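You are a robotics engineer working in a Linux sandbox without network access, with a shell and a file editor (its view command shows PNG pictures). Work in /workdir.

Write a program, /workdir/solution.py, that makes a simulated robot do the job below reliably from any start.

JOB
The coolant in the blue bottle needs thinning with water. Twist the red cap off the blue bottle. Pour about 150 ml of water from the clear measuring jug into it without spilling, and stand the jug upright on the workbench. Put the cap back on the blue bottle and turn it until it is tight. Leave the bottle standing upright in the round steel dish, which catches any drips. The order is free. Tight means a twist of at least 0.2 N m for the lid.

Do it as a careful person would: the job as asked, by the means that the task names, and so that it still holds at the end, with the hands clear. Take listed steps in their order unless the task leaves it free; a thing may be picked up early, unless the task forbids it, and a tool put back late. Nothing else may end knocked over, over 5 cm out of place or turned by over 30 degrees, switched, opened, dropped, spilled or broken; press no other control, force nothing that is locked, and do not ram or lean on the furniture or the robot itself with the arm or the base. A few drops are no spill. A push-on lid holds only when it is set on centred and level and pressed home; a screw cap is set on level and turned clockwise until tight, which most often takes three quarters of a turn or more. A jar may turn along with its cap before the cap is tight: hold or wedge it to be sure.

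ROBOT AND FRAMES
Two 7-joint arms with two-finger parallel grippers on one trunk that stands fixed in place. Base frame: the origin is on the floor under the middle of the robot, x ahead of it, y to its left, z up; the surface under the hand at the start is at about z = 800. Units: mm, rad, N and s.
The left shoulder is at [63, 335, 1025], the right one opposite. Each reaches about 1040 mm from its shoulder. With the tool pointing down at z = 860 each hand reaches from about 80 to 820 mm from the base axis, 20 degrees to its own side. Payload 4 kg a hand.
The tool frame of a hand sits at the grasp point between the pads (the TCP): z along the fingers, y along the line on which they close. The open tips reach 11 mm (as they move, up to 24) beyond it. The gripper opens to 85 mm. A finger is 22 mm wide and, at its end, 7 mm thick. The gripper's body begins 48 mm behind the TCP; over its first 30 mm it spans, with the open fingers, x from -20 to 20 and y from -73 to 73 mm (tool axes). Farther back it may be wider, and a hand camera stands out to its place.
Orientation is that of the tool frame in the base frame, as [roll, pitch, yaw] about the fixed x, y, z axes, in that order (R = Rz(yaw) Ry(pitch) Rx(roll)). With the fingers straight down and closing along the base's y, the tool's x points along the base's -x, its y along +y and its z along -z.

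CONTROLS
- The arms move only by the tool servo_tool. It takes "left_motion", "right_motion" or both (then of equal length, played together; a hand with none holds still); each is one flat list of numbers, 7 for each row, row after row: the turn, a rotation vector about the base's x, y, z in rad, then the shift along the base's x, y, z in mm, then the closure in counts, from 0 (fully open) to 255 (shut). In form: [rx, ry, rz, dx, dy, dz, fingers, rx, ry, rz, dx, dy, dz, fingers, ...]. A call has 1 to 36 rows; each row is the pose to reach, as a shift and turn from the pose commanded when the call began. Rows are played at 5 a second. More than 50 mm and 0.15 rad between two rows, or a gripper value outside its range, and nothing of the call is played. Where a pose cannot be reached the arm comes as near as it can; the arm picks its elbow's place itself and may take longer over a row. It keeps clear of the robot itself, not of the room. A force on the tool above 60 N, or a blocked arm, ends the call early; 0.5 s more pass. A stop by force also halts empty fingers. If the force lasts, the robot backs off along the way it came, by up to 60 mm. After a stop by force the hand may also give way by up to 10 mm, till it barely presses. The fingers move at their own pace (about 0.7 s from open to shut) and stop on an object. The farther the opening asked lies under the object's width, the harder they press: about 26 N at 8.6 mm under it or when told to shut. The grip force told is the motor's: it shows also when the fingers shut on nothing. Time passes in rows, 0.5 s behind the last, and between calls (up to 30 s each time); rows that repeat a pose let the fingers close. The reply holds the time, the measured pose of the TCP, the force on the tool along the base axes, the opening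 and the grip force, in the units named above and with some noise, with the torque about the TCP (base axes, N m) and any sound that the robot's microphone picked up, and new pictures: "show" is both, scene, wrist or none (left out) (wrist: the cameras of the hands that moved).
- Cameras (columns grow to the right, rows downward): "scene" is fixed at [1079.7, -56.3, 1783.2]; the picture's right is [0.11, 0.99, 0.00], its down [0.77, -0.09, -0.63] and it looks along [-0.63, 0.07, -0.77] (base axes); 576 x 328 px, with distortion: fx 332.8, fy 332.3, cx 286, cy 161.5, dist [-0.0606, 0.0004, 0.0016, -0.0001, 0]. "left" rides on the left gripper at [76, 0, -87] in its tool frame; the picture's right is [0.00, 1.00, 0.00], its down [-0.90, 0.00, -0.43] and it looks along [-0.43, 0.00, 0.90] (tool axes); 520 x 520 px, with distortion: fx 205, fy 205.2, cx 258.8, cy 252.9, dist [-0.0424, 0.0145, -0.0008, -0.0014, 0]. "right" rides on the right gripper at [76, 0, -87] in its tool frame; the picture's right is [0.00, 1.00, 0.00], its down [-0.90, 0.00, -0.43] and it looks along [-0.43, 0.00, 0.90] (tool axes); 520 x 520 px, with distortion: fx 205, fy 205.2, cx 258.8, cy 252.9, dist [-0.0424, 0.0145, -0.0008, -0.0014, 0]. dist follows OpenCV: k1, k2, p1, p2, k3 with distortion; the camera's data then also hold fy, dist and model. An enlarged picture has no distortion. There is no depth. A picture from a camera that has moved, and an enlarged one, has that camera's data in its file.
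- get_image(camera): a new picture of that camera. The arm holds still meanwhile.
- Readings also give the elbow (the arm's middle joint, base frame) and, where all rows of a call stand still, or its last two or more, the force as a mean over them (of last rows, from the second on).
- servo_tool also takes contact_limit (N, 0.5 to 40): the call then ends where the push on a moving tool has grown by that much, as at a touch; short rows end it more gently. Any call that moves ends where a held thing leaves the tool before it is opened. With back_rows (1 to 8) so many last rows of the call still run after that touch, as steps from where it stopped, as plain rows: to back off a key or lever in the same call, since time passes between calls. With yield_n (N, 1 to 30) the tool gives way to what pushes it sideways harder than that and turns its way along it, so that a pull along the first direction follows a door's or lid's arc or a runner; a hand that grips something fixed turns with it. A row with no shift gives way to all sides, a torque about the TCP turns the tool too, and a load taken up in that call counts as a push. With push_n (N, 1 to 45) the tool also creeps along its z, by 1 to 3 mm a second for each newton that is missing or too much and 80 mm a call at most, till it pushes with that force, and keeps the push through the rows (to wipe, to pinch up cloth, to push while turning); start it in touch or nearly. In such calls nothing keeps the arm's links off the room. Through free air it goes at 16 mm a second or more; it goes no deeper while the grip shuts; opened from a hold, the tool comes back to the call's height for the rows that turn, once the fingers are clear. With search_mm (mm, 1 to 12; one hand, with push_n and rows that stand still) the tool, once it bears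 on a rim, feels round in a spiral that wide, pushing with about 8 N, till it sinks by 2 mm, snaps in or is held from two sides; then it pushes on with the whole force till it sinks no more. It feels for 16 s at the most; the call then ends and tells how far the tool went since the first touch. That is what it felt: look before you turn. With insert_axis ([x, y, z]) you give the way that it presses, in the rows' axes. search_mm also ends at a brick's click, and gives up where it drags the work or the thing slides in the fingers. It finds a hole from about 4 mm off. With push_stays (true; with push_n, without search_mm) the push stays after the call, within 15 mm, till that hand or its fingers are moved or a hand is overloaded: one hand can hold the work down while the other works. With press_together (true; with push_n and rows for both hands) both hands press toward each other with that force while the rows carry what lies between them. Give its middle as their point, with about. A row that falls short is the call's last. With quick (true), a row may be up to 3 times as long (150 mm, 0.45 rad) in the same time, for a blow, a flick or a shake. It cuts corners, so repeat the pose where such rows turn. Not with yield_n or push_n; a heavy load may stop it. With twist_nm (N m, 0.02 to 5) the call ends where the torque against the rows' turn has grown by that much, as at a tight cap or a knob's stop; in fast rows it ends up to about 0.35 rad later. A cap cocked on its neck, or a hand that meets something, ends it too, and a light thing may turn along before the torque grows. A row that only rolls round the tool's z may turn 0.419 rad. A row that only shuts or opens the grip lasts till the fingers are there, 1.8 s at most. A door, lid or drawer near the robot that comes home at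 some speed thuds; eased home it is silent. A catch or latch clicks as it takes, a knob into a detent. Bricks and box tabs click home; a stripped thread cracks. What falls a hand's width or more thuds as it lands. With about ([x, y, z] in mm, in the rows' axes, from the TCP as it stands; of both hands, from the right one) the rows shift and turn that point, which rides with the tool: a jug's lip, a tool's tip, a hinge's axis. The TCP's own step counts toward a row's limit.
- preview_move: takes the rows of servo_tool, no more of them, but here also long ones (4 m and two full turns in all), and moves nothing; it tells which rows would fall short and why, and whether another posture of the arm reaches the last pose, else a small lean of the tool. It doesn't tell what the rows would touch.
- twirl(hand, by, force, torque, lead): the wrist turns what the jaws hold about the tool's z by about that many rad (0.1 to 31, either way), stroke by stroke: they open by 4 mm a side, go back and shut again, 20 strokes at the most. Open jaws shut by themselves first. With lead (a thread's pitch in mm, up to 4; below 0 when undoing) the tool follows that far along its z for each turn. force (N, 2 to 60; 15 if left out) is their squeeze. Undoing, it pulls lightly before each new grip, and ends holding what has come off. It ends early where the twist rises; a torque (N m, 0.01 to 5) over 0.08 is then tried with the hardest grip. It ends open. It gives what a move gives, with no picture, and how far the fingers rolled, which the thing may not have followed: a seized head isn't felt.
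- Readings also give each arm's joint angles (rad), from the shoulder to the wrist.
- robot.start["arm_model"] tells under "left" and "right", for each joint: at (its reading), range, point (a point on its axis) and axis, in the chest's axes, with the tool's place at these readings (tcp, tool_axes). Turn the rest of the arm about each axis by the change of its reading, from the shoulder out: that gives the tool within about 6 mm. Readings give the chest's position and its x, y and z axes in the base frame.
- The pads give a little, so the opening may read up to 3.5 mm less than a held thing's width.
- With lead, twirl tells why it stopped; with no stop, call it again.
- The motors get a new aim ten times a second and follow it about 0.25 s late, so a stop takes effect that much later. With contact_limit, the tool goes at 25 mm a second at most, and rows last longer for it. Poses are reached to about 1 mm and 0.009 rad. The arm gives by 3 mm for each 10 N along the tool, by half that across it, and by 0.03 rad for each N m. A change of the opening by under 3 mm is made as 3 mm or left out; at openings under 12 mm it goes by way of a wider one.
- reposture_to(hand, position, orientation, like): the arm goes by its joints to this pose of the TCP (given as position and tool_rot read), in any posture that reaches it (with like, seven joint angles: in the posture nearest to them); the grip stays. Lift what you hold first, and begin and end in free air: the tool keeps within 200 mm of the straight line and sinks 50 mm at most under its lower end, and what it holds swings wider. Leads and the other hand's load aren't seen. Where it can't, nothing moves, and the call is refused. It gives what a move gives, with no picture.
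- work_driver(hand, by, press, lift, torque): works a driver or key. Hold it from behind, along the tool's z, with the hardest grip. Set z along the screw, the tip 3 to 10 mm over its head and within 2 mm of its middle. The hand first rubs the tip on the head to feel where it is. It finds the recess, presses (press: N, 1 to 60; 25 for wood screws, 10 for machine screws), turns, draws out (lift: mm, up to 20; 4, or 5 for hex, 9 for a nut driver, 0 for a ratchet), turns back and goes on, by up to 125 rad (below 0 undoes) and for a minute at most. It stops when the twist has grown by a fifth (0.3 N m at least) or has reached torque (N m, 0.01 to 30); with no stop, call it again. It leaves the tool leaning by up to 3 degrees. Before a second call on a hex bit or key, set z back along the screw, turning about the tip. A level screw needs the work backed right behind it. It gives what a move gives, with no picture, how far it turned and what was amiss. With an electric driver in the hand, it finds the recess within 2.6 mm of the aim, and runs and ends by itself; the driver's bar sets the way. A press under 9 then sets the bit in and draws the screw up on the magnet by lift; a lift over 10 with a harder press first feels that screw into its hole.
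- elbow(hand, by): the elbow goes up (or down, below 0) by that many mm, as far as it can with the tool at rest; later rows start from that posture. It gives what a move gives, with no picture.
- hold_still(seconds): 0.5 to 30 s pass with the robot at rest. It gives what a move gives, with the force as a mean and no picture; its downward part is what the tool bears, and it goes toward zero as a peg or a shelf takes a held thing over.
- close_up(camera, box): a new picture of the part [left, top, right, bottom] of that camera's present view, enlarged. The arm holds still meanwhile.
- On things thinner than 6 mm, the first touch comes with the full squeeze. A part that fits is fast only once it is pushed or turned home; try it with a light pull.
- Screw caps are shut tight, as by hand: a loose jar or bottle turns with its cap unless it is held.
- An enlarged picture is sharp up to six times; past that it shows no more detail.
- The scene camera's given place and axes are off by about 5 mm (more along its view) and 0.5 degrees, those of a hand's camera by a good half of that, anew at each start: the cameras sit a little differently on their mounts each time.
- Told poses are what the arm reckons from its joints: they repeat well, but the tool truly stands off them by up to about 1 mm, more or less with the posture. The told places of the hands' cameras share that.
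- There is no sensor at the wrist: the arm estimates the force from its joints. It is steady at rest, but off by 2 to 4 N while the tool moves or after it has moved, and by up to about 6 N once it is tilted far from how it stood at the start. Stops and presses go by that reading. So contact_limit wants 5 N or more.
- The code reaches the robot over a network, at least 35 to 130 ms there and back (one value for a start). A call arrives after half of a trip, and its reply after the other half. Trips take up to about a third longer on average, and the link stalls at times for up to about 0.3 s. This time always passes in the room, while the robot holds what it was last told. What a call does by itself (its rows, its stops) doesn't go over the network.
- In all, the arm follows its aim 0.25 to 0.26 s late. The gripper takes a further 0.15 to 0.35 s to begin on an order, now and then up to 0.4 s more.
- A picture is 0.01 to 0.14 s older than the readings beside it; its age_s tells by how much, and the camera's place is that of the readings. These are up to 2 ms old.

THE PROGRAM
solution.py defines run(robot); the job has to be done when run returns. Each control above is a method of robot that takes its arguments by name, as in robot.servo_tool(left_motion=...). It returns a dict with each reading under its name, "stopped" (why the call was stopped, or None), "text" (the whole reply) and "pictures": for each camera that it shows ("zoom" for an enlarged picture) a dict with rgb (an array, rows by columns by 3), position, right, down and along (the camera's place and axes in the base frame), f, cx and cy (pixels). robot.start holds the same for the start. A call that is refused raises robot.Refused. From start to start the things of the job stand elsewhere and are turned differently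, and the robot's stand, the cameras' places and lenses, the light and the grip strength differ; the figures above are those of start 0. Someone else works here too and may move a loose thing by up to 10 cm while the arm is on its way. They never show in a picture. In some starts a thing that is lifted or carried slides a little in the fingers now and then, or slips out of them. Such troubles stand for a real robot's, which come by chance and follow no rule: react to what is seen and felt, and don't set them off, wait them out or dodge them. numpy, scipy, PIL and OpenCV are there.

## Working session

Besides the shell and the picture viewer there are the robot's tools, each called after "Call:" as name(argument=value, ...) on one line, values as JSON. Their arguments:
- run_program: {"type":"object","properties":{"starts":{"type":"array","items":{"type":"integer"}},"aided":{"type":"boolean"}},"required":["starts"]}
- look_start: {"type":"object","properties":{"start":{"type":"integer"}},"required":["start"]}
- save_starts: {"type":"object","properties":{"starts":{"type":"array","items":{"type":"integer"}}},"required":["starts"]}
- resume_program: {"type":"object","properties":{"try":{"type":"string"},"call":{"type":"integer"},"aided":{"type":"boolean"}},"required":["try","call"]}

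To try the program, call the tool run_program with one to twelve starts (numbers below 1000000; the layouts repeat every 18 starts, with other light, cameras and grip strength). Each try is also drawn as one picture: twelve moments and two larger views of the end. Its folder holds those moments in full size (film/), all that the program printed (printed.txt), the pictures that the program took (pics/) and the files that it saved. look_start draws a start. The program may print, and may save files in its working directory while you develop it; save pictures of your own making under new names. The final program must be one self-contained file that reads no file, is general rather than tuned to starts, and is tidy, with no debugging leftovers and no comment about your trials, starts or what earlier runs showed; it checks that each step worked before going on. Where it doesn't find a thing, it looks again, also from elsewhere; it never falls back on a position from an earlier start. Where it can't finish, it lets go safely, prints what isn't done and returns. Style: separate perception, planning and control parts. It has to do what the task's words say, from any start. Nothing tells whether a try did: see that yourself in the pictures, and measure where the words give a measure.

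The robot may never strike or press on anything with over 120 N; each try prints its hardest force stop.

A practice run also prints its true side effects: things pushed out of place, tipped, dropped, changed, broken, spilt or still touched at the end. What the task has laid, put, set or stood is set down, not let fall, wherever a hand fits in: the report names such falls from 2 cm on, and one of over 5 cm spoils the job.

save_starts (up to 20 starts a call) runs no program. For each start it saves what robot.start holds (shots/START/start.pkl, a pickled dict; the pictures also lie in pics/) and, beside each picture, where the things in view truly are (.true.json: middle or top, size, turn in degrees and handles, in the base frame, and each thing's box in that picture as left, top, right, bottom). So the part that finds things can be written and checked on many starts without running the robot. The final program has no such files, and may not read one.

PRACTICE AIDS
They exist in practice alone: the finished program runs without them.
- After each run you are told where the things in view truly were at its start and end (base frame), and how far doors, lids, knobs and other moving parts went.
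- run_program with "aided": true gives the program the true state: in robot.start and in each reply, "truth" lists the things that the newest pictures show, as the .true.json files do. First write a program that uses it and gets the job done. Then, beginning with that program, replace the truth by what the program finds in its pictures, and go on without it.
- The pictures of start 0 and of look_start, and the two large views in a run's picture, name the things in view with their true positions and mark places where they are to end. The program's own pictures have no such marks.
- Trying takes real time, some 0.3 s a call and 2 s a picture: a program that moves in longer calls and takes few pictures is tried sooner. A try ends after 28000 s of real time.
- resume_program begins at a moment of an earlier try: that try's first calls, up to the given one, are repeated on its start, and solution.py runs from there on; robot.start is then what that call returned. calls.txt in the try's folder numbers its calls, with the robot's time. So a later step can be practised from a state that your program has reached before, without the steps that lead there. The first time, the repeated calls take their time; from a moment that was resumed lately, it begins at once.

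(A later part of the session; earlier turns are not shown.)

View /workdir/v/scene0.png

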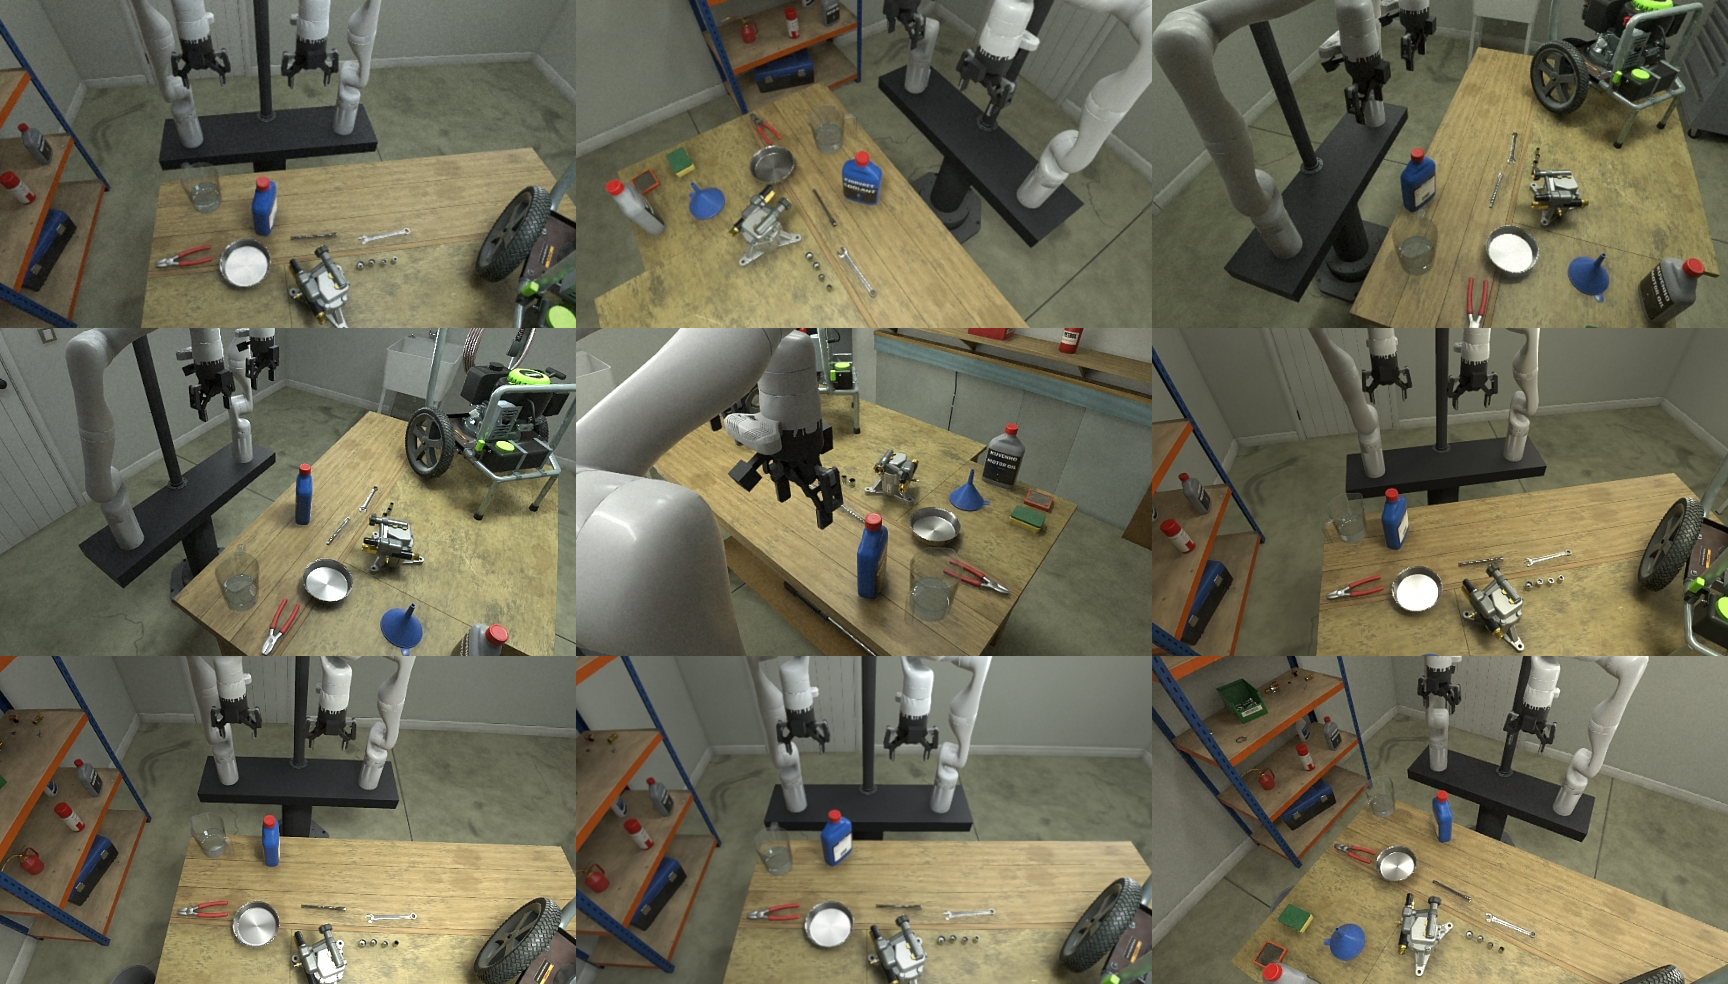

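View /workdir/v/right0.png

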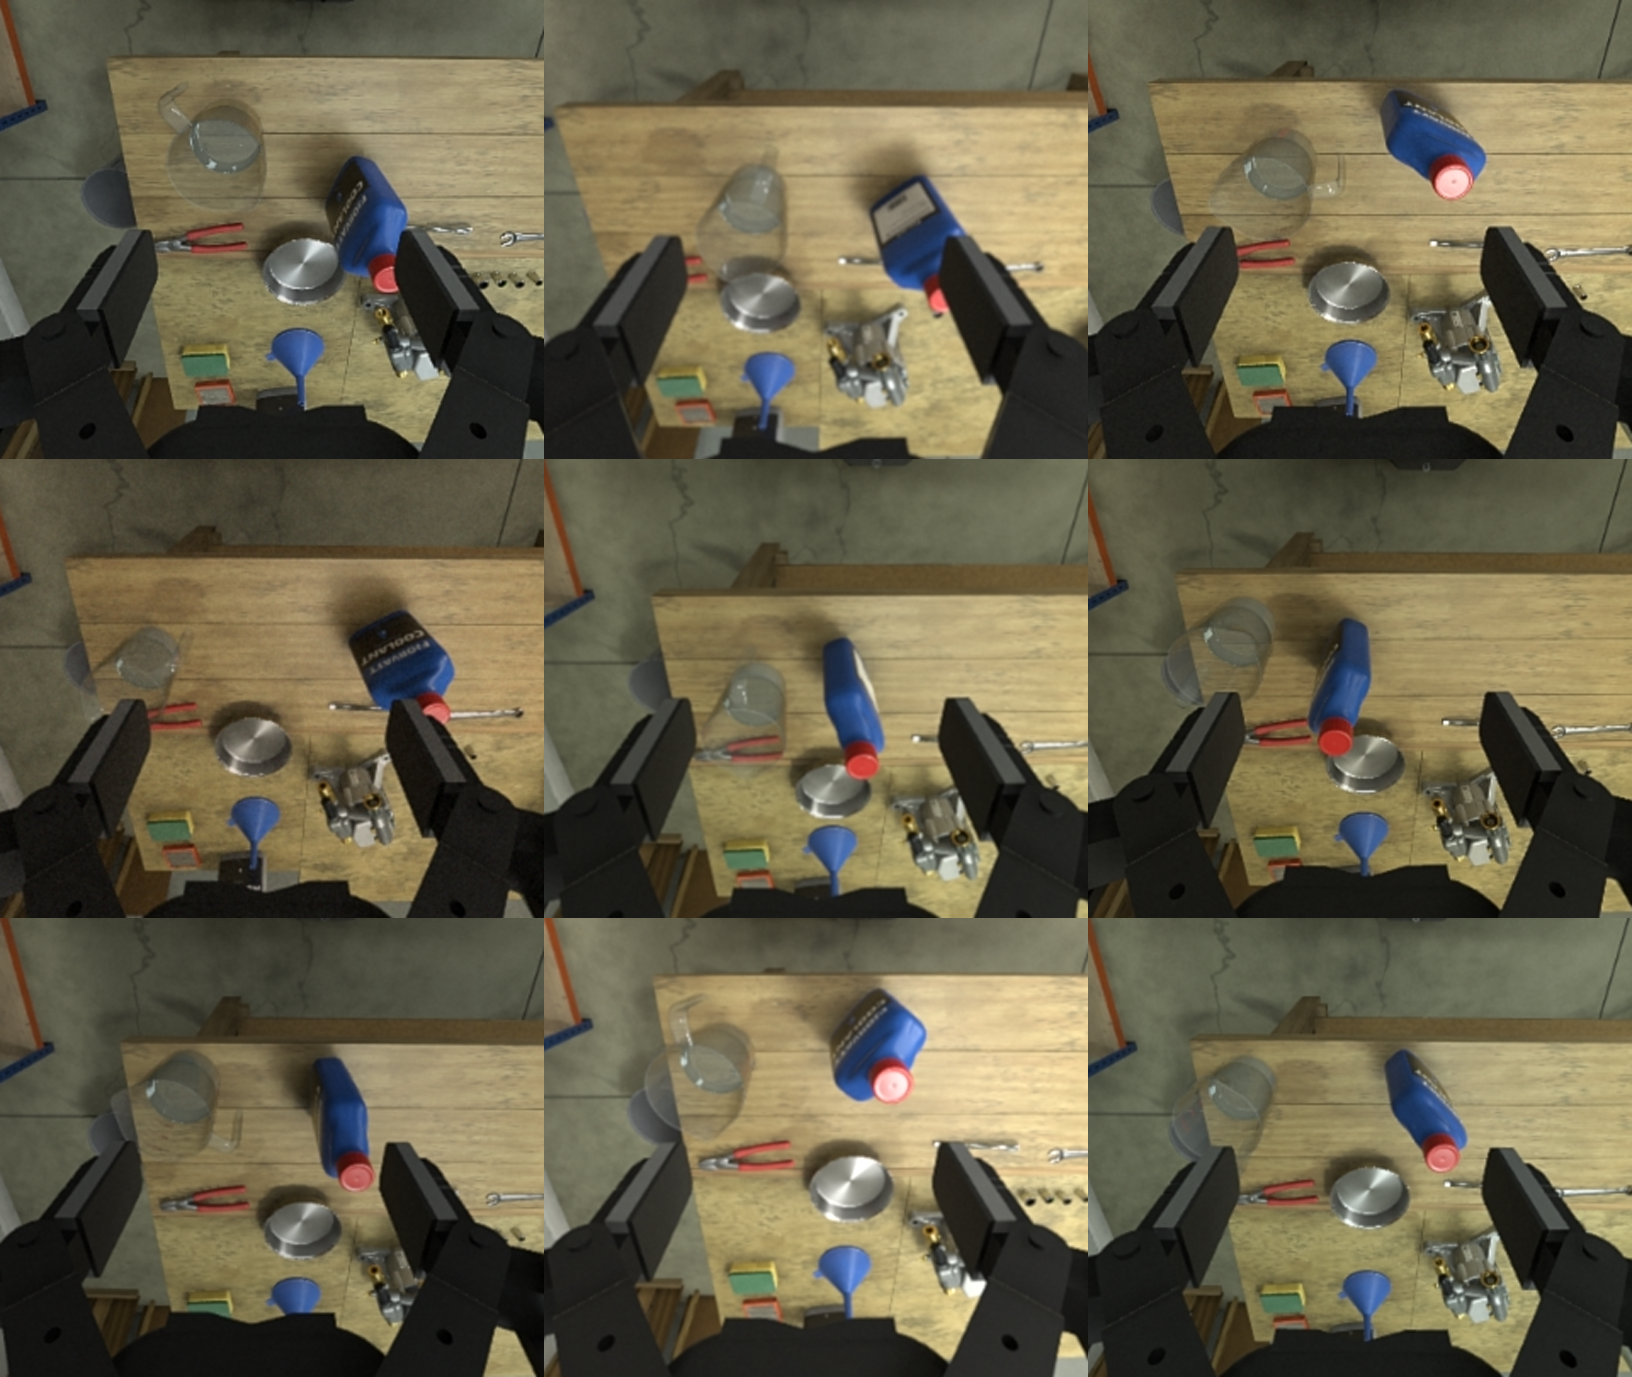

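View /workdir/v/scene1.png

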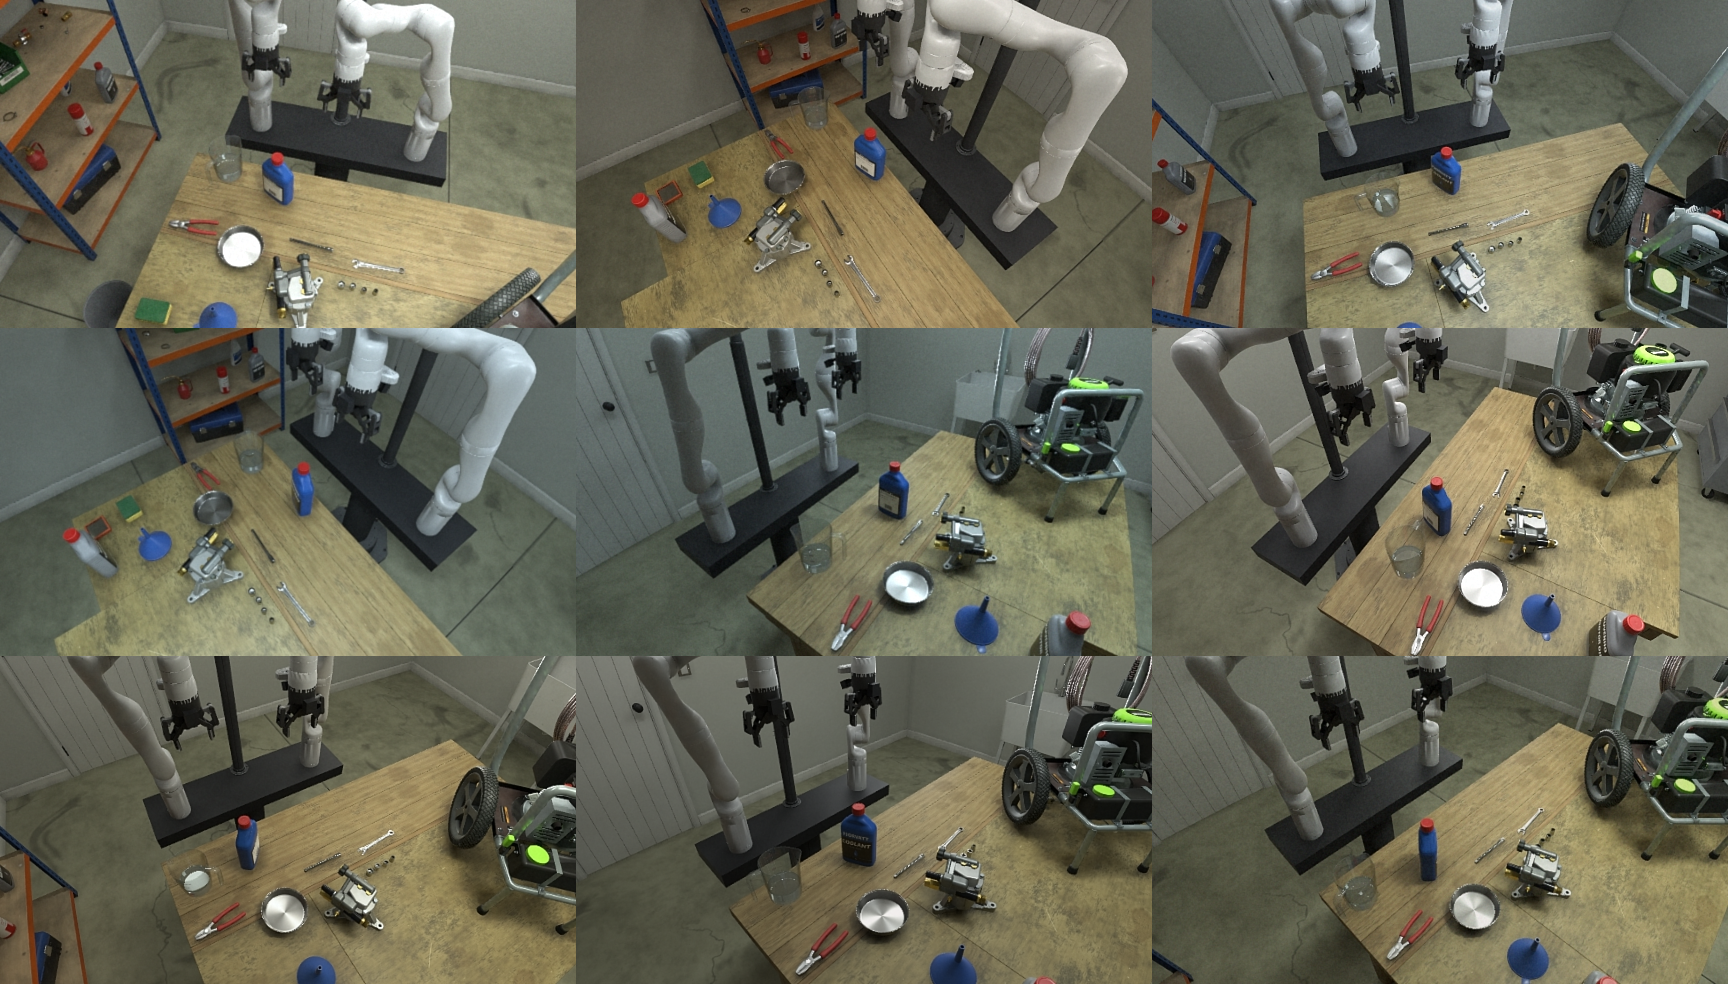

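View /workdir/v/right1.png

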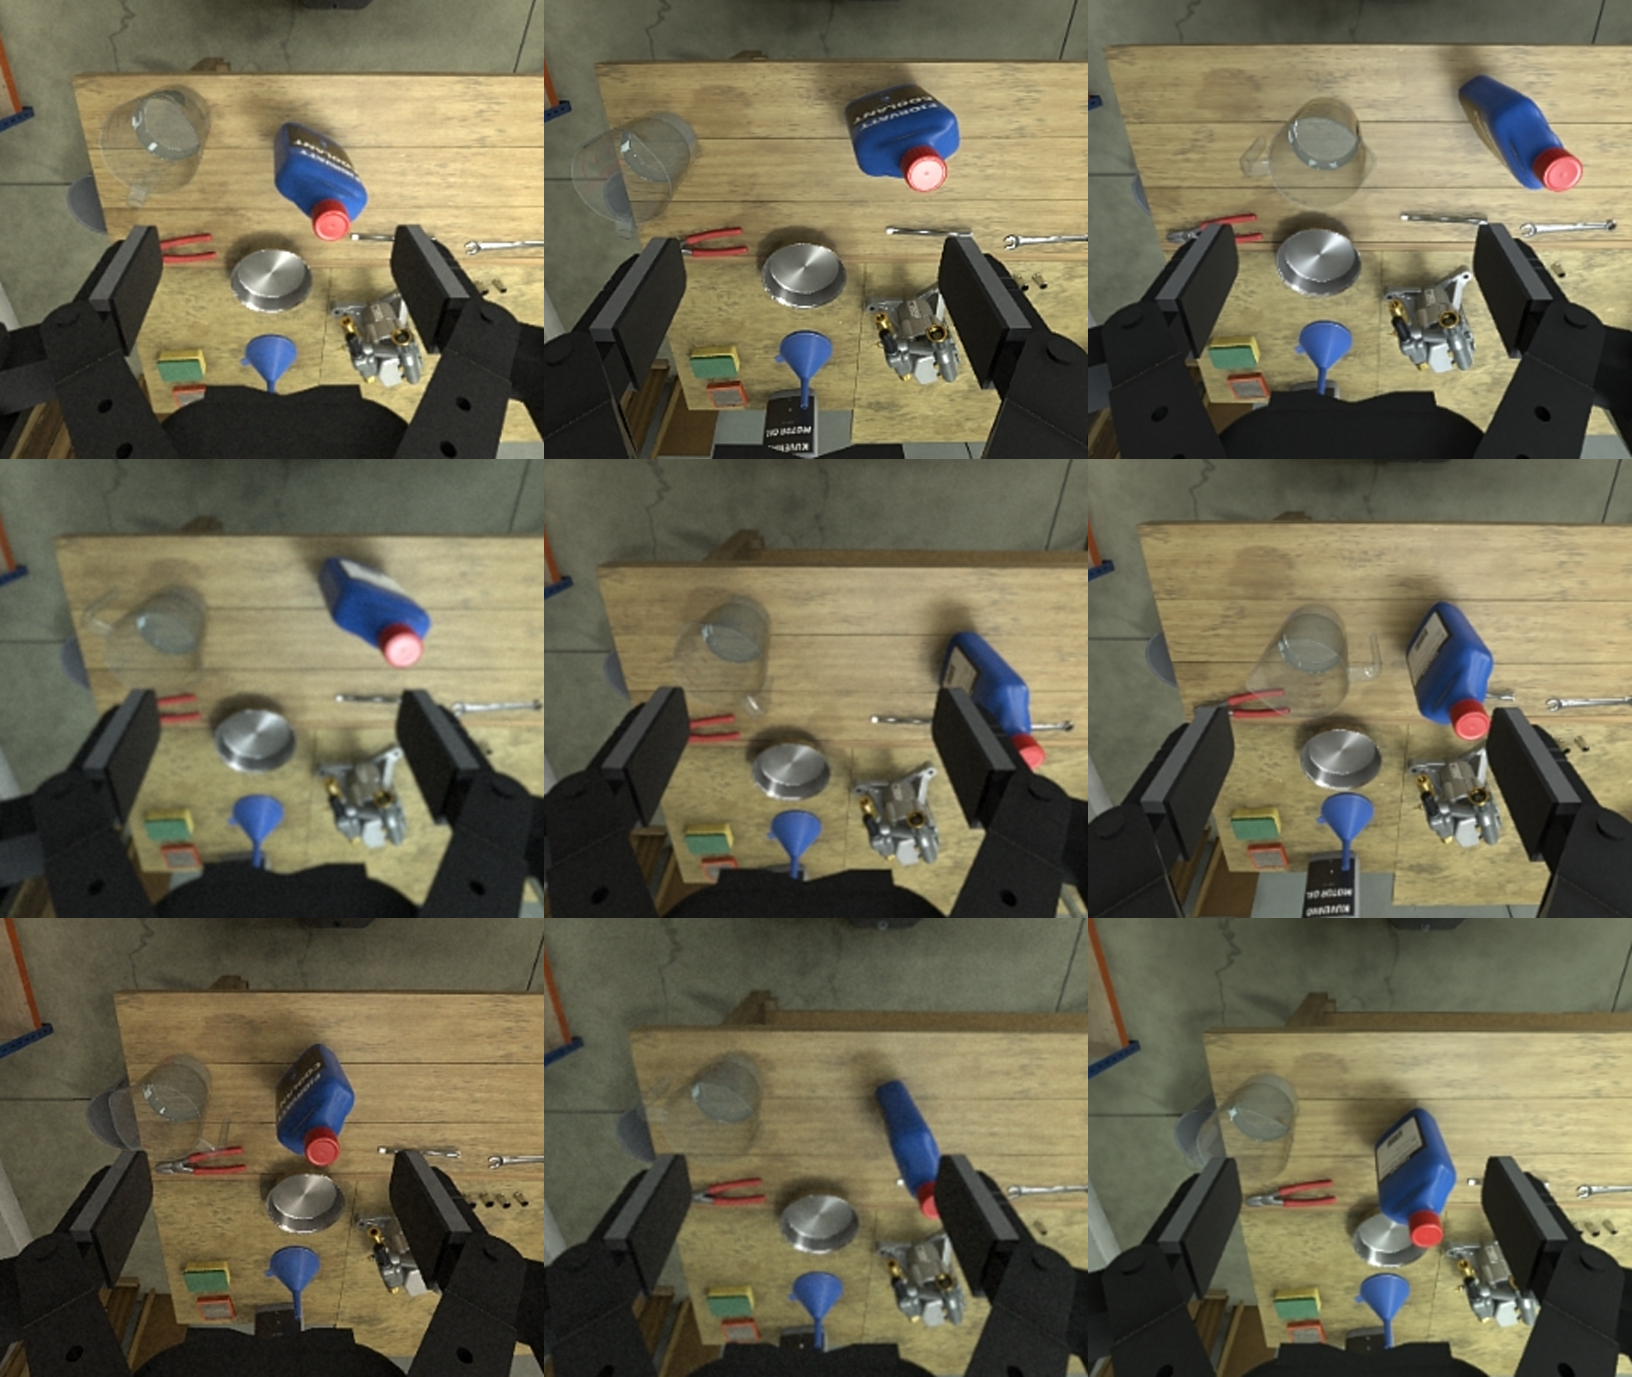

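```bash
mkdir -p /workdir/dev; cd /workdir; cat > dev/base.py <<'EOF'
import numpy as np, pickle, math, time
from scipy.spatial.transform import Rotation as Rot
def rpy(v): return Rot.from_euler('xyz', v).as_matrix()
def unit(v):
    v=np.asarray(v,float); return v/np.linalg.norm(v)
def frame(z, x):
    z=unit(z); x=np.asarray(x,float); x=unit(x-z*(x@z)); return np.column_stack([x,np.cross(z,x),z])
class Hand:
    def __init__(s, robot, name):
        s.r=robot; s.n=name; s.p=np.array(robot.start[name+'_position'],float); s.R=rpy(robot.start[name+'_tool_rot']); s.g=0; s.last=robot.start
    def goto(s,p=None,R=None,g=None,step=45,rstep=0.14,**kw):
        p=s.p if p is None else np.asarray(p,float); R=s.R if R is None else R
        g=s.g if g is None else g
        while True:
            d=p-s.p; w=Rot.from_matrix(R@s.R.T).as_rotvec()
            n=max(1,int(math.ceil(max(np.linalg.norm(d)/step,np.linalg.norm(w)/rstep))))
            m=min(n,36); rows=[]
            for i in range(1,m+1): rows+=list(w*i/n)+list(d*i/n)+[g]
            out=s.r.servo_tool(**{s.n+'_motion':[float(x) for x in rows]},**kw)
            s.last=out; s.g=g
            if out['stopped']:
                print('STOP',out['stopped']); s.p=np.array(out[s.n+'_position']); s.R=rpy(out[s.n+'_tool_rot']); return out
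            s.p=s.p+d*m/n; s.R=Rot.from_rotvec(w*m/n).as_matrix()@s.R
            if m==n: break
        e=np.array(out[s.n+'_position'])-s.p
        if np.linalg.norm(e)>3: print('err',s.n,e,out['text'][:600])
        return out
CAMP=np.array([76,0,-87.]); CAMA=np.array([-0.4305,0,0.9026])
def view_pose(campos,target,up):
    # camera 'down' axis roughly along -up
    a=unit(np.asarray(target,float)-campos); d=-np.asarray(up,float); d=unit(d-a*(d@a)); r=np.cross(d,a)
    Ct=np.column_stack([[0,1,0],[-0.9026,0,-0.4305],CAMA])
    R=np.column_stack([r,d,a])@Ct.T
    R=Rot.from_matrix(R).as_matrix()
    return campos-R@CAMP,R
def proj(pic,P):
    P=np.atleast_2d(P)-pic['position']; z=P@pic['along']; x=P@pic['right']/z; y=P@pic['down']/z
    if 'dist' in pic:
        k1,k2,p1,p2,k3=pic['dist']; r2=x*x+y*y; f=1+k1*r2+k2*r2*r2+k3*r2**3
        x,y=x*f+2*p1*x*y+p2*(r2+2*x*x), y*f+p1*(r2+2*y*y)+2*p2*x*y
    return np.column_stack([pic['f']*x+pic['cx'],pic.get('fy',pic['f'])*y+pic['cy']])
def thing(truth,name):
    T=truth['things'] if isinstance(truth,dict) else truth
    for t in T:
        if t['name']==name: return t
EOF
cat dev/base.py > solution.py; cat >> solution.py <<'EOF'
def run(robot):
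    s=robot.start
    print(s.keys()); print(s['truth'])
    J=thing(s['truth'],'measuring jug'); B=thing(s['truth'],'coolant bottle')
    R=Hand(robot,'right'); L=Hand(robot,'left')
    pics=[]
    def zoom(cam,pic,c,rad):
        uv=proj(pic,c)[0]; h=rad*pic['f']/np.linalg.norm(c-pic['position'])
        box=[int(uv[0]-h),int(uv[1]-h),int(uv[0]+h),int(uv[1]+h)]
        t=time.time()
        o=robot.close_up(camera=cam,box=box)
        z=o['pictures']['zoom']; pics.append(z); print(box,z['rgb'].shape,{k:v for k,v in z.items() if k!='rgb'},o.get('time'))
    jc=np.array(J['centre']); bc=np.array(B['centre'])
    zoom('right',s['pictures']['right'],jc,130)
    zoom('scene',s['pictures']['scene'],jc,130)
    L.goto([330,300,1233])
    for cp,up in [(jc+[0,0,330],[-1,0,0]),(jc+[-150,0,300],[-1,0,0]),(jc+[120,-150,200],[0,-1,0])]:
        p,Rm=view_pose(cp,jc,up)
        print(p,Rm)
        o=R.goto(p,Rm,show='wrist')
        print(o['text'])
        zoom('right',o['pictures']['right'],jc,130)
    pickle.dump(pics,open('zooms.pkl','wb'))
EOF
```

```text
(no output)
```

Call:
run_program(starts=[0], aided=true)

```text
start 0: the program ran to its end; ended at 11 s after 9 calls; force stops 0; side effects: none; picture: runs/002_start0/film.png
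truly, at the start (base frame, mm): coolant bottle middle [523.0, -48.0, 911.0], turned -20.0 degrees; measuring jug middle [412.0, -254.0, 872.0], turned -142.0 degrees; workbench top [733.0, 326.0, 800.0], turned -90.0 degrees; steel parts dish middle [675.0, -120.0, 821.0], turned -90.0 degrees; lid middle [523.0, -48.0, 1015.0], turned -20.0 degrees
truly, at the end (base frame, mm): coolant bottle middle [523.0, -48.0, 911.0], turned -20.0 degrees; measuring jug middle [412.0, -254.0, 872.0], turned -142.0 degrees; workbench top [733.0, 326.0, 800.0], turned -90.0 degrees; steel parts dish middle [675.0, -120.0, 821.0], turned -90.0 degrees; lid middle [523.0, -48.0, 1015.0], turned -20.0 degrees; pliers middle [623.0, -312.0, 808.0], turned -82.0 degrees
2, 1445.0]
right joints allow a turn about the tool's z of: [5.934, -0.175]
chest position: [0.1, 0.1, 1024.8]
chest axes: [[1.0, 0.0, -0.0001], [0.0, 1.0, 0.0], [0.0001, 0.0, 1.0]]
[179, 172, 338, 332] (520, 520, 3) {'position': array([ 261.1, -253.7, 1170.3]), 'right': array([ 0.0042,  1.    , -0.0013]), 'down': array([ 0.8921, -0.0032,  0.4517]), 'along': array([ 0.4517, -0.003 , -0.8921]), 'f': 658.4, 'cx': 260.3, 'cy': 262.6, 'age_s': 0.109} None
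[ 492.52885102 -317.63259003 1006.21475171] [[-6.49003826e-02 -8.57492926e-01 -5.10385955e-01]
 [-9.92011983e-01  1.35308431e-16  1.26143670e-01]
 [-1.08167304e-01  5.14495755e-01 -8.50643258e-01]]
err right [-51.12885102  21.53259003  26.18524829] time: 11.0
left_position: [330.1, 299.8, 1233.3]
left_tool_rot: [3.141, 0.0, 3.14]
left_contact_force: [1.0, -0.2, -0.1]
left_torque: [0.03, 0.06, 0.02]
left_opening: 85.1
left_gripper_force: 0.1
left_joint angles: [0.202, -0.066, 0.086, 1.319, 0.007, 1.888, 3.026]
left_elbow: [34.1, 340.9, 1445.0]
right_position: [441.4, -296.1, 1032.4]
right_tool_rot: [2.754, -0.019, -2.131]
right_contact_force: [-0.3, -0.9, 0.3]
right_torque: [0.11, -0.03, 0.03]
right_opening: 85.1
right_gripper_force: 0.1
right_joint angles: [2.454, -1.22, 1.136, 1.426, 0.815, 2.053, 3.058]
right_elbow: [370.0, -572.9, 117
time: 11.0
left_position: [330.1, 299.8, 1233.3]
left_tool_rot: [3.141, 0.0, 3.14]
left_contact_force: [1.0, -0.2, -0.1]
left_torque: [0.03, 0.06, 0.02]
left_opening: 85.1
left_gripper_force: 0.1
left_joint angles: [0.202, -0.066, 0.086, 1.319, 0.007, 1.888, 3.026]
left_elbow: [34.1, 340.9, 1445.0]
right_position: [441.4, -296.1, 1032.4]
right_tool_rot: [2.754, -0.019, -2.131]
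right_contact_force: [-0.3, -0.9, 0.3]
right_torque: [0.11, -0.03, 0.03]
right_opening: 85.1
right_gripper_force: 0.1
right_joint angles: [2.454, -1.22, 1.136, 1.426, 0.815, 2.053, 3.058]
right_elbow: [370.0, -572.9, 1175.1]
right hand out of reach, approached as far as the arm can: row 9 (row 9: joint 6, 7 at its end (1 is at the shoulder); short by 16.0 mm and 0.14 rad)
right joints allow a turn about the tool's z of: [6.283, 0.0]
chest position: [0.0, 0.1, 1024.8]
chest axes: [[1.0, 0.0001, 0.0], [-0.0001, 1.0, 0.0], [0.0, 0.0, 1.0]]
[148, 140, 345, 336] (520, 520, 3) {'position': array([ 429.7, -377.2, 1113.4]), 'right': array([-0.7798,  0.4999,  0.3769]), 'down': array([0.6225, 0.683 , 0.3818]), 'along': array([-0.0666,  0.5324, -0.8439]), 'f': 531.6, 'cx': 292.1, 'cy': 299.1, 'age_s': 0.115} None
```

```bash
cd /workdir; ls runs/002_start0 runs/002_start0/*/; cat runs/002_start0/calls.txt; head -c 2500 runs/002_start0/printed.txt; python3 -c "
import pickle,numpy as np
from PIL import Image
Z=pickle.load(open('runs/002_start0/zooms.pkl','rb'))
ims=[z['rgb'] for z in Z]
print([a.shape for a in ims])
H=max(a.shape[0] for a in ims);W=max(a.shape[1] for a in ims)
ims=[np.pad(a,((0,H-a.shape[0]),(0,W-a.shape[1]),(0,0))) for a in ims]+[np.zeros((H,W,3),np.uint8)]
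Image.fromarray(np.vstack([np.hstack(ims[:3]),np.hstack(ims[3:6])])).save('v/a.png')
"
```

```text
runs/002_start0:
calls.txt
film
film.png
pics
printed.txt
solution.py
zooms.pkl

runs/002_start0/film/:
00_0s.png
01_0s.png
02_5s.png
03_5s.png
04_5s.png
05_5s.png
06_11s.png
07_11s.png
08_11s.png
09_11s.png
10_11s.png
11_11s.png

runs/002_start0/pics/:
000_left.json
000_left.png
000_right.json
000_right.png
000_scene.json
000_scene.png
001_zoom.json
001_zoom.png
002_zoom.json
002_zoom.png
004_right.json
004_right.png
005_zoom.json
005_zoom.png
006_right.json
006_right.png
007_zoom.json
007_zoom.png
009_right.json
009_right.png
011_zoom.json
011_zoom.png
1 0.1 s close_up
2 0.2 s close_up
3 1.9 s servo_tool
4 3.5 s servo_tool
5 3.6 s close_up
6 5.0 s servo_tool
7 5.0 s close_up
8 11.0 s servo_tool
9 11.1 s close_up
dict_keys(['stopped', 'text', 'time', 'left_position', 'left_tool_rot', 'left_contact_force', 'left_torque', 'left_opening', 'left_gripper_force', 'left_joint angles', 'left_elbow', 'right_position', 'right_tool_rot', 'right_contact_force', 'right_torque', 'right_opening', 'right_gripper_force', 'right_joint angles', 'right_elbow', 'chest position', 'chest axes', 'truth', 'pictures', 'arm_model'])
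[{'name': 'coolant bottle', 'centre': [523.0, -48.0, 911.0], 'size': [117.0, 58.0, 223.0], 'yaw': -20.0, 'tilt': 0, 'foot_top_z': [800.0, 1023.0]}, {'name': 'measuring jug', 'centre': [412.0, -254.0, 872.0], 'size': [173.0, 120.0, 145.0], 'yaw': -142.0, 'tilt': 0, 'foot_top_z': [800.0, 945.0], 'handles': [[349.0, -303.0, 880.0]]}, {'name': 'workbench', 'top': [733.0, 326.0, 800.0], 'size': [1473.0, 815.0], 'yaw': -90.0}, {'name': 'steel parts dish', 'centre': [675.0, -120.0, 821.0], 'size': [150.0, 146.0, 42.0], 'yaw': -90.0, 'tilt': 0, 'foot_top_z': [800.0, 842.0]}, {'name': 'lid', 'centre': [523.0, -48.0, 1015.0], 'size': [40.0, 40.0, 22.0], 'yaw': -20.0, 'tilt': 0, 'foot_top_z': [1004.0, 1026.0]}]
[171, 175, 282, 286] (520, 520, 3) {'position': array([ 254.5, -179.8, 1319.9]), 'right': array([2.1e-03, 1.0e+00, 3.0e-04]), 'down': array([ 0.9026, -0.002 ,  0.4304]), 'along': array([ 4.304e-01, -6.000e-04, -9.026e-01]), 'f': 951.8, 'cx': 411.4, 'cy': 364.9, 'age_s': 0.103} None
[167, 148, 242, 223] (326, 576, 3) {'position': array([1079.7,  -56.3, 1783.2]), 'right': array([0.1132, 0.9936, 0.    ]), 'down': array([ 0.7683, -0.0875, -0.634 ]), 'along': array([-0.63  ,  0.0718, -0.7733]), 'f': 1433.7, 'cx': 641.6, 'cy': 59.0, 'age_s': 0.108} None
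[ 443.14383512 -254.         1090.75674612] [[-0.90259232  0.         -0.43049634]
 [ 0.          1.          0.        ]
 [ 0.43049634  0.         -0.90259232]]
time: 3.5
left_position: [330.0, 299.9, 1233.2]
left_tool_rot: [3.141, 0.0, 3.14]
left_contact_force: [2.1, -0.2, 0.6]
left_torque: [0.13, 0.29, 0.03]
left_opening: 85.1
left_gripper_force: 0.1
left_joint angles: [0.202, -0.066, 0.086, 1.321, 0.007, 1.888, 3.026]
left_elbow: [34.1, 340.9, 1445.0]
right_position: [443.5, -254.2, 1090.9]
right_tool_rot: [3.138, -0.452, -3.14]
right_contact_force: [-0.5, 0.3, -0.5]
right_torque: [0.03, -0.09, 0.15]
right_opening: 85.1
right_gripper_force: 0.1
right_joint angles: [0.136, 0.524, -0.007, 1.112, -0.066, 1.953, 2.988]
right_elbow: [269.0, -306.9, 1389.1]
right joints allow a turn about the tool's z of: [6.283, -0.175]
ches[(520, 520, 3), (326, 576, 3), (520, 520, 3), (520, 520, 3), (520, 520, 3)]
```

View /workdir/v/a.png

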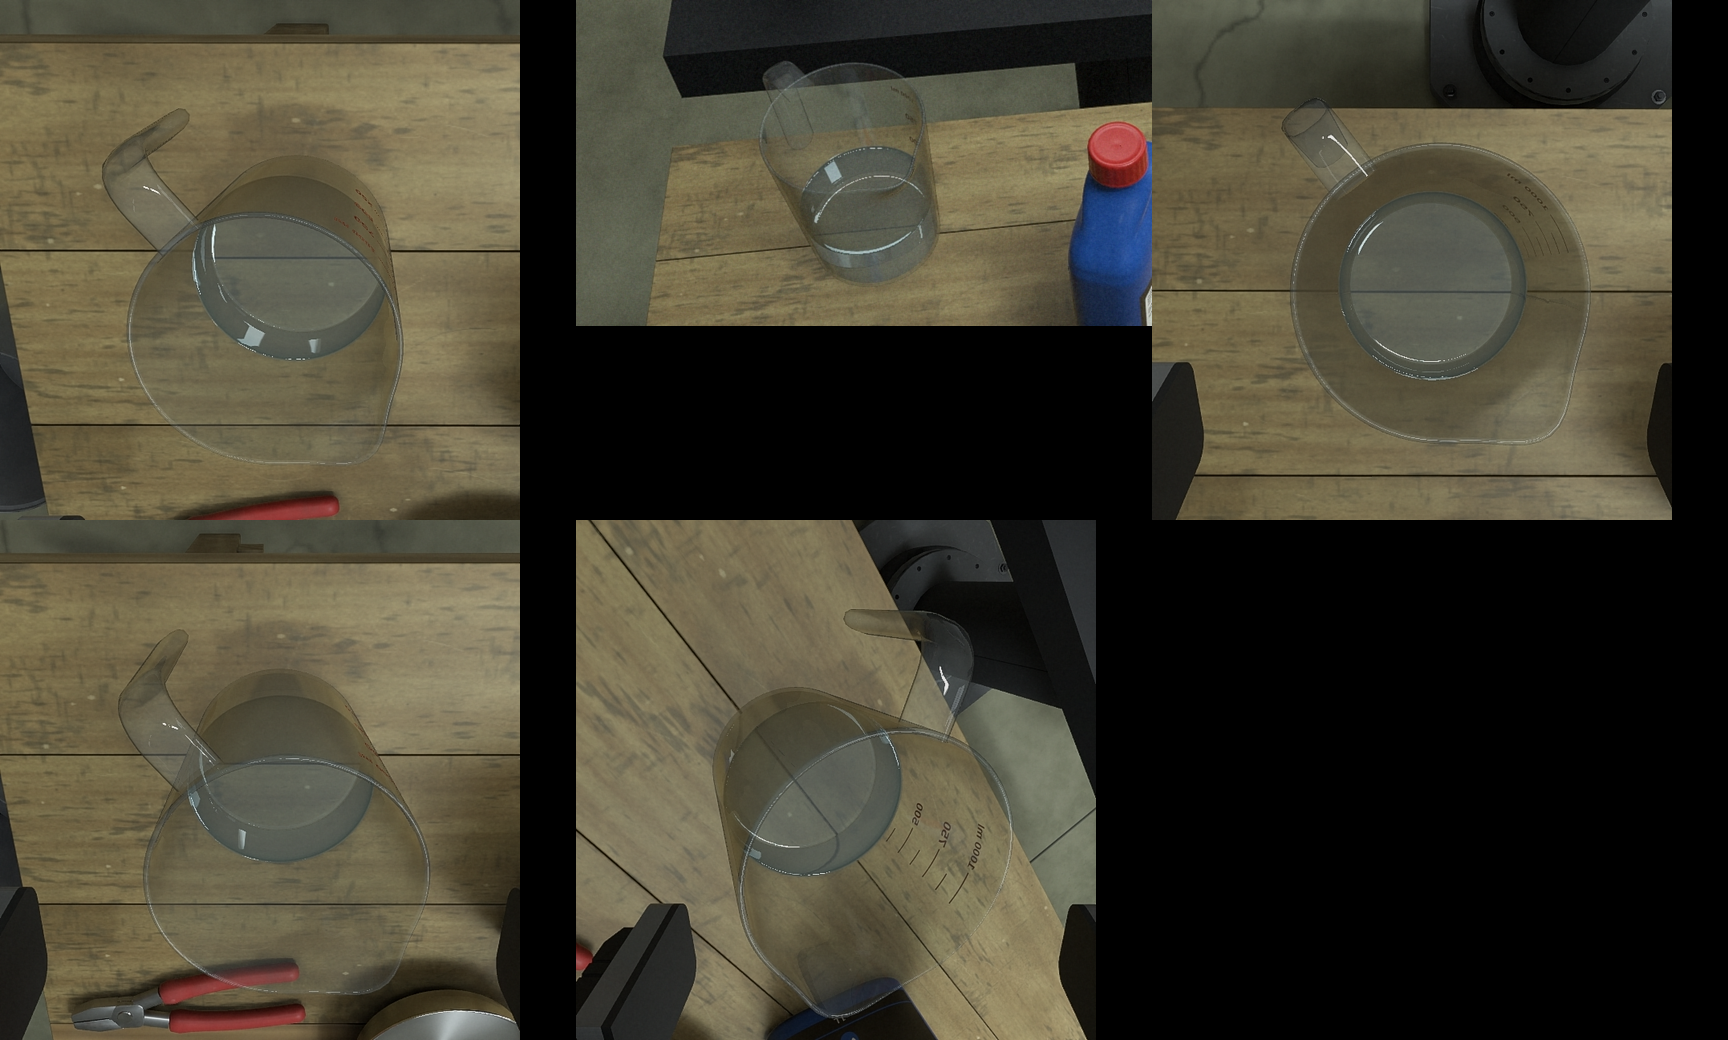

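```bash
cd /workdir; cat > dev/kin.py <<'EOF'
class Kin:
    def __init__(s,start,name):
        m=start['arm_model'][name]; s.at=np.array(m['at']); s.rng=np.array(m['range'])
        C=np.array(start['chest axes']).T; c=np.array(start['chest position'])
        s.P=np.array(m['point'])@C.T+c; s.A=np.array(m['axis'])@C.T; s.A/=np.linalg.norm(s.A,axis=1)[:,None]
        s.tcp=C@np.array(m['tcp'])+c; s.R0=Rot.from_matrix(C@np.array(m['tool_axes']).T).as_matrix()
        s.K=np.array([[[0,-a[2],a[1]],[a[2],0,-a[0]],[-a[1],a[0],0]] for a in s.A]); s.K2=s.K@s.K
    def fk(s,q):
        R=np.eye(3); t=np.zeros(3); P=np.empty((7,3)); A=np.empty((7,3)); d=q-s.at
        Ri=np.eye(3)+np.sin(d)[:,None,None]*s.K+(1-np.cos(d))[:,None,None]*s.K2
        for i in range(7):
            P[i]=R@s.P[i]+t; A[i]=R@s.A[i]
            R=R@Ri[i]; t=P[i]-R@s.P[i]
        return R@s.tcp+t,R@s.R0,P,A
    def ik(s,p,R,q0,it=60,margin=0.1,center=0.3):
        q=np.array(q0,float); lo=s.rng[:,0]+margin; hi=s.rng[:,1]-margin; mid=s.rng.mean(1); half=(s.rng[:,1]-s.rng[:,0])/2
        for k in range(it):
            pp,RR,P,A=s.fk(q)
            e=np.r_[(p-pp)/300,Rot.from_matrix(R@RR.T).as_rotvec()]
            J=np.vstack([np.cross(A,pp-P).T/300,A.T])
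            Ji=J.T@np.linalg.inv(J@J.T+1e-3*np.eye(6))
            u=(q-mid)/half
            g=-center*u**5/half*(1 if k<it-8 else 0)
            dq=Ji@e+(np.eye(7)-Ji@J)@g
            m=np.abs(dq).max()
            if m>0.4: dq*=0.4/m
            q=np.clip(q+dq,lo,hi)
        pp,RR,P,A=s.fk(q)
        err=np.linalg.norm(p-pp)+300*np.linalg.norm(Rot.from_matrix(R@RR.T).as_rotvec())
        return q,err
EOF
cat > dev/t1.py <<'EOF'
exec(open('dev/base.py').read()); exec(open('dev/kin.py').read())
s=pickle.load(open('shots/0/start.pkl','rb'))
K=Kin(s,'right')
print(K.fk(np.array([2.454, -1.22, 1.136, 1.426, 0.815, 2.053, 3.058]))[0:3], rpy([2.754, -0.019, -2.131]))
print(K.fk(np.array([0.136, 0.524, -0.007, 1.112, -0.066, 1.953, 2.988]))[0])
np.set_printoptions(precision=2,suppress=True,linewidth=150)
rng=np.random.default_rng(0)
# jug grasp feasibility for each handle azimuth and tilt
for jug in [(412,-254),(567,-311),(447,-437)]:
  print(jug)
  for tilt in [0,20,35,50,70,90]:
    line=''
    for az in range(-180,180,30):
        h=np.array([np.cos(np.radians(az)),np.sin(np.radians(az)),0]); t=np.radians(tilt)
        z=-h*np.sin(t)+np.array([0,0,-1])*np.cos(t); x=-h*np.cos(t)+np.array([0,0,1])*np.sin(t)
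        R=frame(z,x); p=np.r_[jug,915]+h*80
        best=0
        for k in range(6):
            q0=K.at.copy(); q0[6]=rng.uniform(-3,3); q0[:6]+=rng.normal(0,0.5,6)*(k>1)
            q,e=K.ik(p,R,q0)
            if e<2: best=max(best,np.min(np.minimum(q-K.rng[:,0],K.rng[:,1]-q)))
        line+='%5.2f '%best
    print(tilt,line)
EOF
time python3 dev/t1.py
```

```text
(array([ 441.26379327, -295.88600775, 1032.54691214]), array([[-0.53091214, -0.78076897, -0.32944213],
       [-0.84723115,  0.49739277,  0.18654705],
       [ 0.01821198,  0.37815373, -0.92556366]]), array([[  59.934     , -329.912     ,  896.4       ],
       [  63.38415926, -325.7422995 , 1024.8       ],
       [ 220.07082133, -446.24982424, 1097.09326671],
       [ 369.42653194, -572.5007153 , 1174.88898779],
       [ 483.73348195, -427.80549223, 1272.18104898],
       [ 543.35194525, -353.70673641, 1318.94710104],
       [ 488.01364873, -322.4210435 , 1164.08687904]])) [[-0.53126284 -0.78049133 -0.32953463]
 [-0.846994    0.49802663  0.18593181]
 [ 0.01899886  0.37789252 -0.92565452]]
[ 443.50807945 -254.90592004 1090.33131127]
(412, -254)
0  0.34  0.33  0.43  0.54  0.66  0.70  0.60  0.60  0.75  0.65  0.52  0.41 
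20  0.00  0.00  0.28  0.54  0.79  0.68  0.48  0.51  0.71  0.79  0.52  0.24 
35  0.00  0.00  0.18  0.59  0.64  0.43  0.23  0.26  0.00  0.77  0.51  0.15 
50  0.00  0.00  0.18  0.64  0.53  0.17  0.00  0.00  0.23  0.64  0.57  0.00 
70  0.00  0.00  0.19  0.73  0.35  0.00  0.00  0.00  0.00  0.43  0.59  0.00 
90  0.00  0.00  0.28  0.63  0.19  0.00  0.00  0.00  0.00  0.29  0.68  0.18 
(567, -311)
0  0.76  0.80  0.90  0.97  0.89  0.68  0.35  0.67  0.85  0.95  0.94  0.80 
20  0.42  0.51  0.76  0.88  0.55  0.27  0.00  0.22  0.48  0.83  0.81  0.54 
35  0.15  0.29  0.69  0.80  0.28  0.00  0.00  0.00  0.21  0.71  0.76  0.37 
50  0.00  0.12  0.62  0.70  0.00  0.00  0.00  0.00  0.00  0.59  0.76  0.22 
70  0.00  0.00  0.62  0.53  0.00  0.00  0.00  0.00  0.00  0.45  0.72  0.13 
90  0.00  0.00  0.48  0.46  0.00  0.00  0.00  0.00  0.00  0.29  0.67  0.19 
(447, -437)
0  0.44  0.52  0.62  0.77  0.67  0.59  0.62  0.85  0.76  0.62  0.52  0.47 
20  0.16  0.38  0.63  0.87  0.62  0.43  0.39  0.63  0.88  0.63  0.36  0.16 
35  0.00  0.25  0.66  0.68  0.36  0.13  0.13  0.36  0.70  0.64  0.25  0.00 
50  0.00  0.18  0.66  0.53  0.00  0.00  0.00  0.00  0.55  0.66  0.19  0.00 
70  0.00  0.19  0.73  0.34  0.00  0.00  0.00  0.00  0.34  0.72  0.14  0.00 
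90  0.00  0.28  0.67  0.19  0.00  0.00  0.00  0.00  0.21  0.80  0.27  0.00 
real	0m20.164s
user	0m20.175s
sys	0m0.072s
```

```bash
cd /workdir; cat >> dev/base.py <<'EOF'
def rays(pic,uv):
    uv=np.atleast_2d(np.asarray(uv,float)); x=(uv[:,0]-pic['cx'])/pic['f']; y=(uv[:,1]-pic['cy'])/pic.get('fy',pic['f'])
    if 'dist' in pic:
        k1,k2,p1,p2,k3=pic['dist']; x0,y0=x.copy(),y.copy()
        for _ in range(8):
            r2=x*x+y*y; f=1+k1*r2+k2*r2*r2+k3*r2**3
            x,y=(x0-2*p1*x*y-p2*(r2+2*x*x))/f,(y0-p1*(r2+2*y*y)-2*p2*x*y)/f
    return x[:,None]*pic['right']+y[:,None]*pic['down']+pic['along']
def onplane(pic,uv,z):
    d=rays(pic,uv); return pic['position']+d*((z-pic['position'][2])/d[:,2])[:,None]
EOF
cat > dev/t2.py <<'EOF'
exec(open('dev/base.py').read())
np.set_printoptions(precision=0,suppress=True,linewidth=150)
s=pickle.load(open('shots/0/start.pkl','rb'))
print(onplane(s['pictures']['scene'],[[106,189],[60,326]],0))
print(onplane(s['pictures']['right'],[[126,212],[0,268]],0))
print('plate',onplane(s['pictures']['right'],[[143,118],[519,116]],896), onplane(s['pictures']['scene'],[[160,155],[378,140]],896))
s=pickle.load(open('shots/9/start.pkl','rb'))
print(onplane(s['pictures']['scene'],[[160,137],[96,257]],0))
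print('wheel',onplane(s['pictures']['scene'],[[500,300]],1000))
s=pickle.load(open('shots/3/start.pkl','rb'))
print('wheel',onplane(s['pictures']['scene'],[[425,148]],800), 'pump',onplane(s['pictures']['scene'],[[363,243],[410,240]],800))
EOF
python3 dev/t2.py
```

```text
[[ -275. -1098.     0.]
 [  572. -1157.     0.]]
[[  583. -1057.     0.]
 [ 1009. -2148.     0.]]
plate [[ 192. -385.  896.]
 [ 190.  283.  896.]] [[ 277. -413.  896.]
 [ 294.  372.  896.]]
[[ -266. -1174.     0.]
 [  603. -1164.     0.]]
wheel [[ 742.  536. 1000.]]
wheel [[855. 616. 800.]] pump [[832.  -4. 800.]
 [956.  93. 800.]]
```

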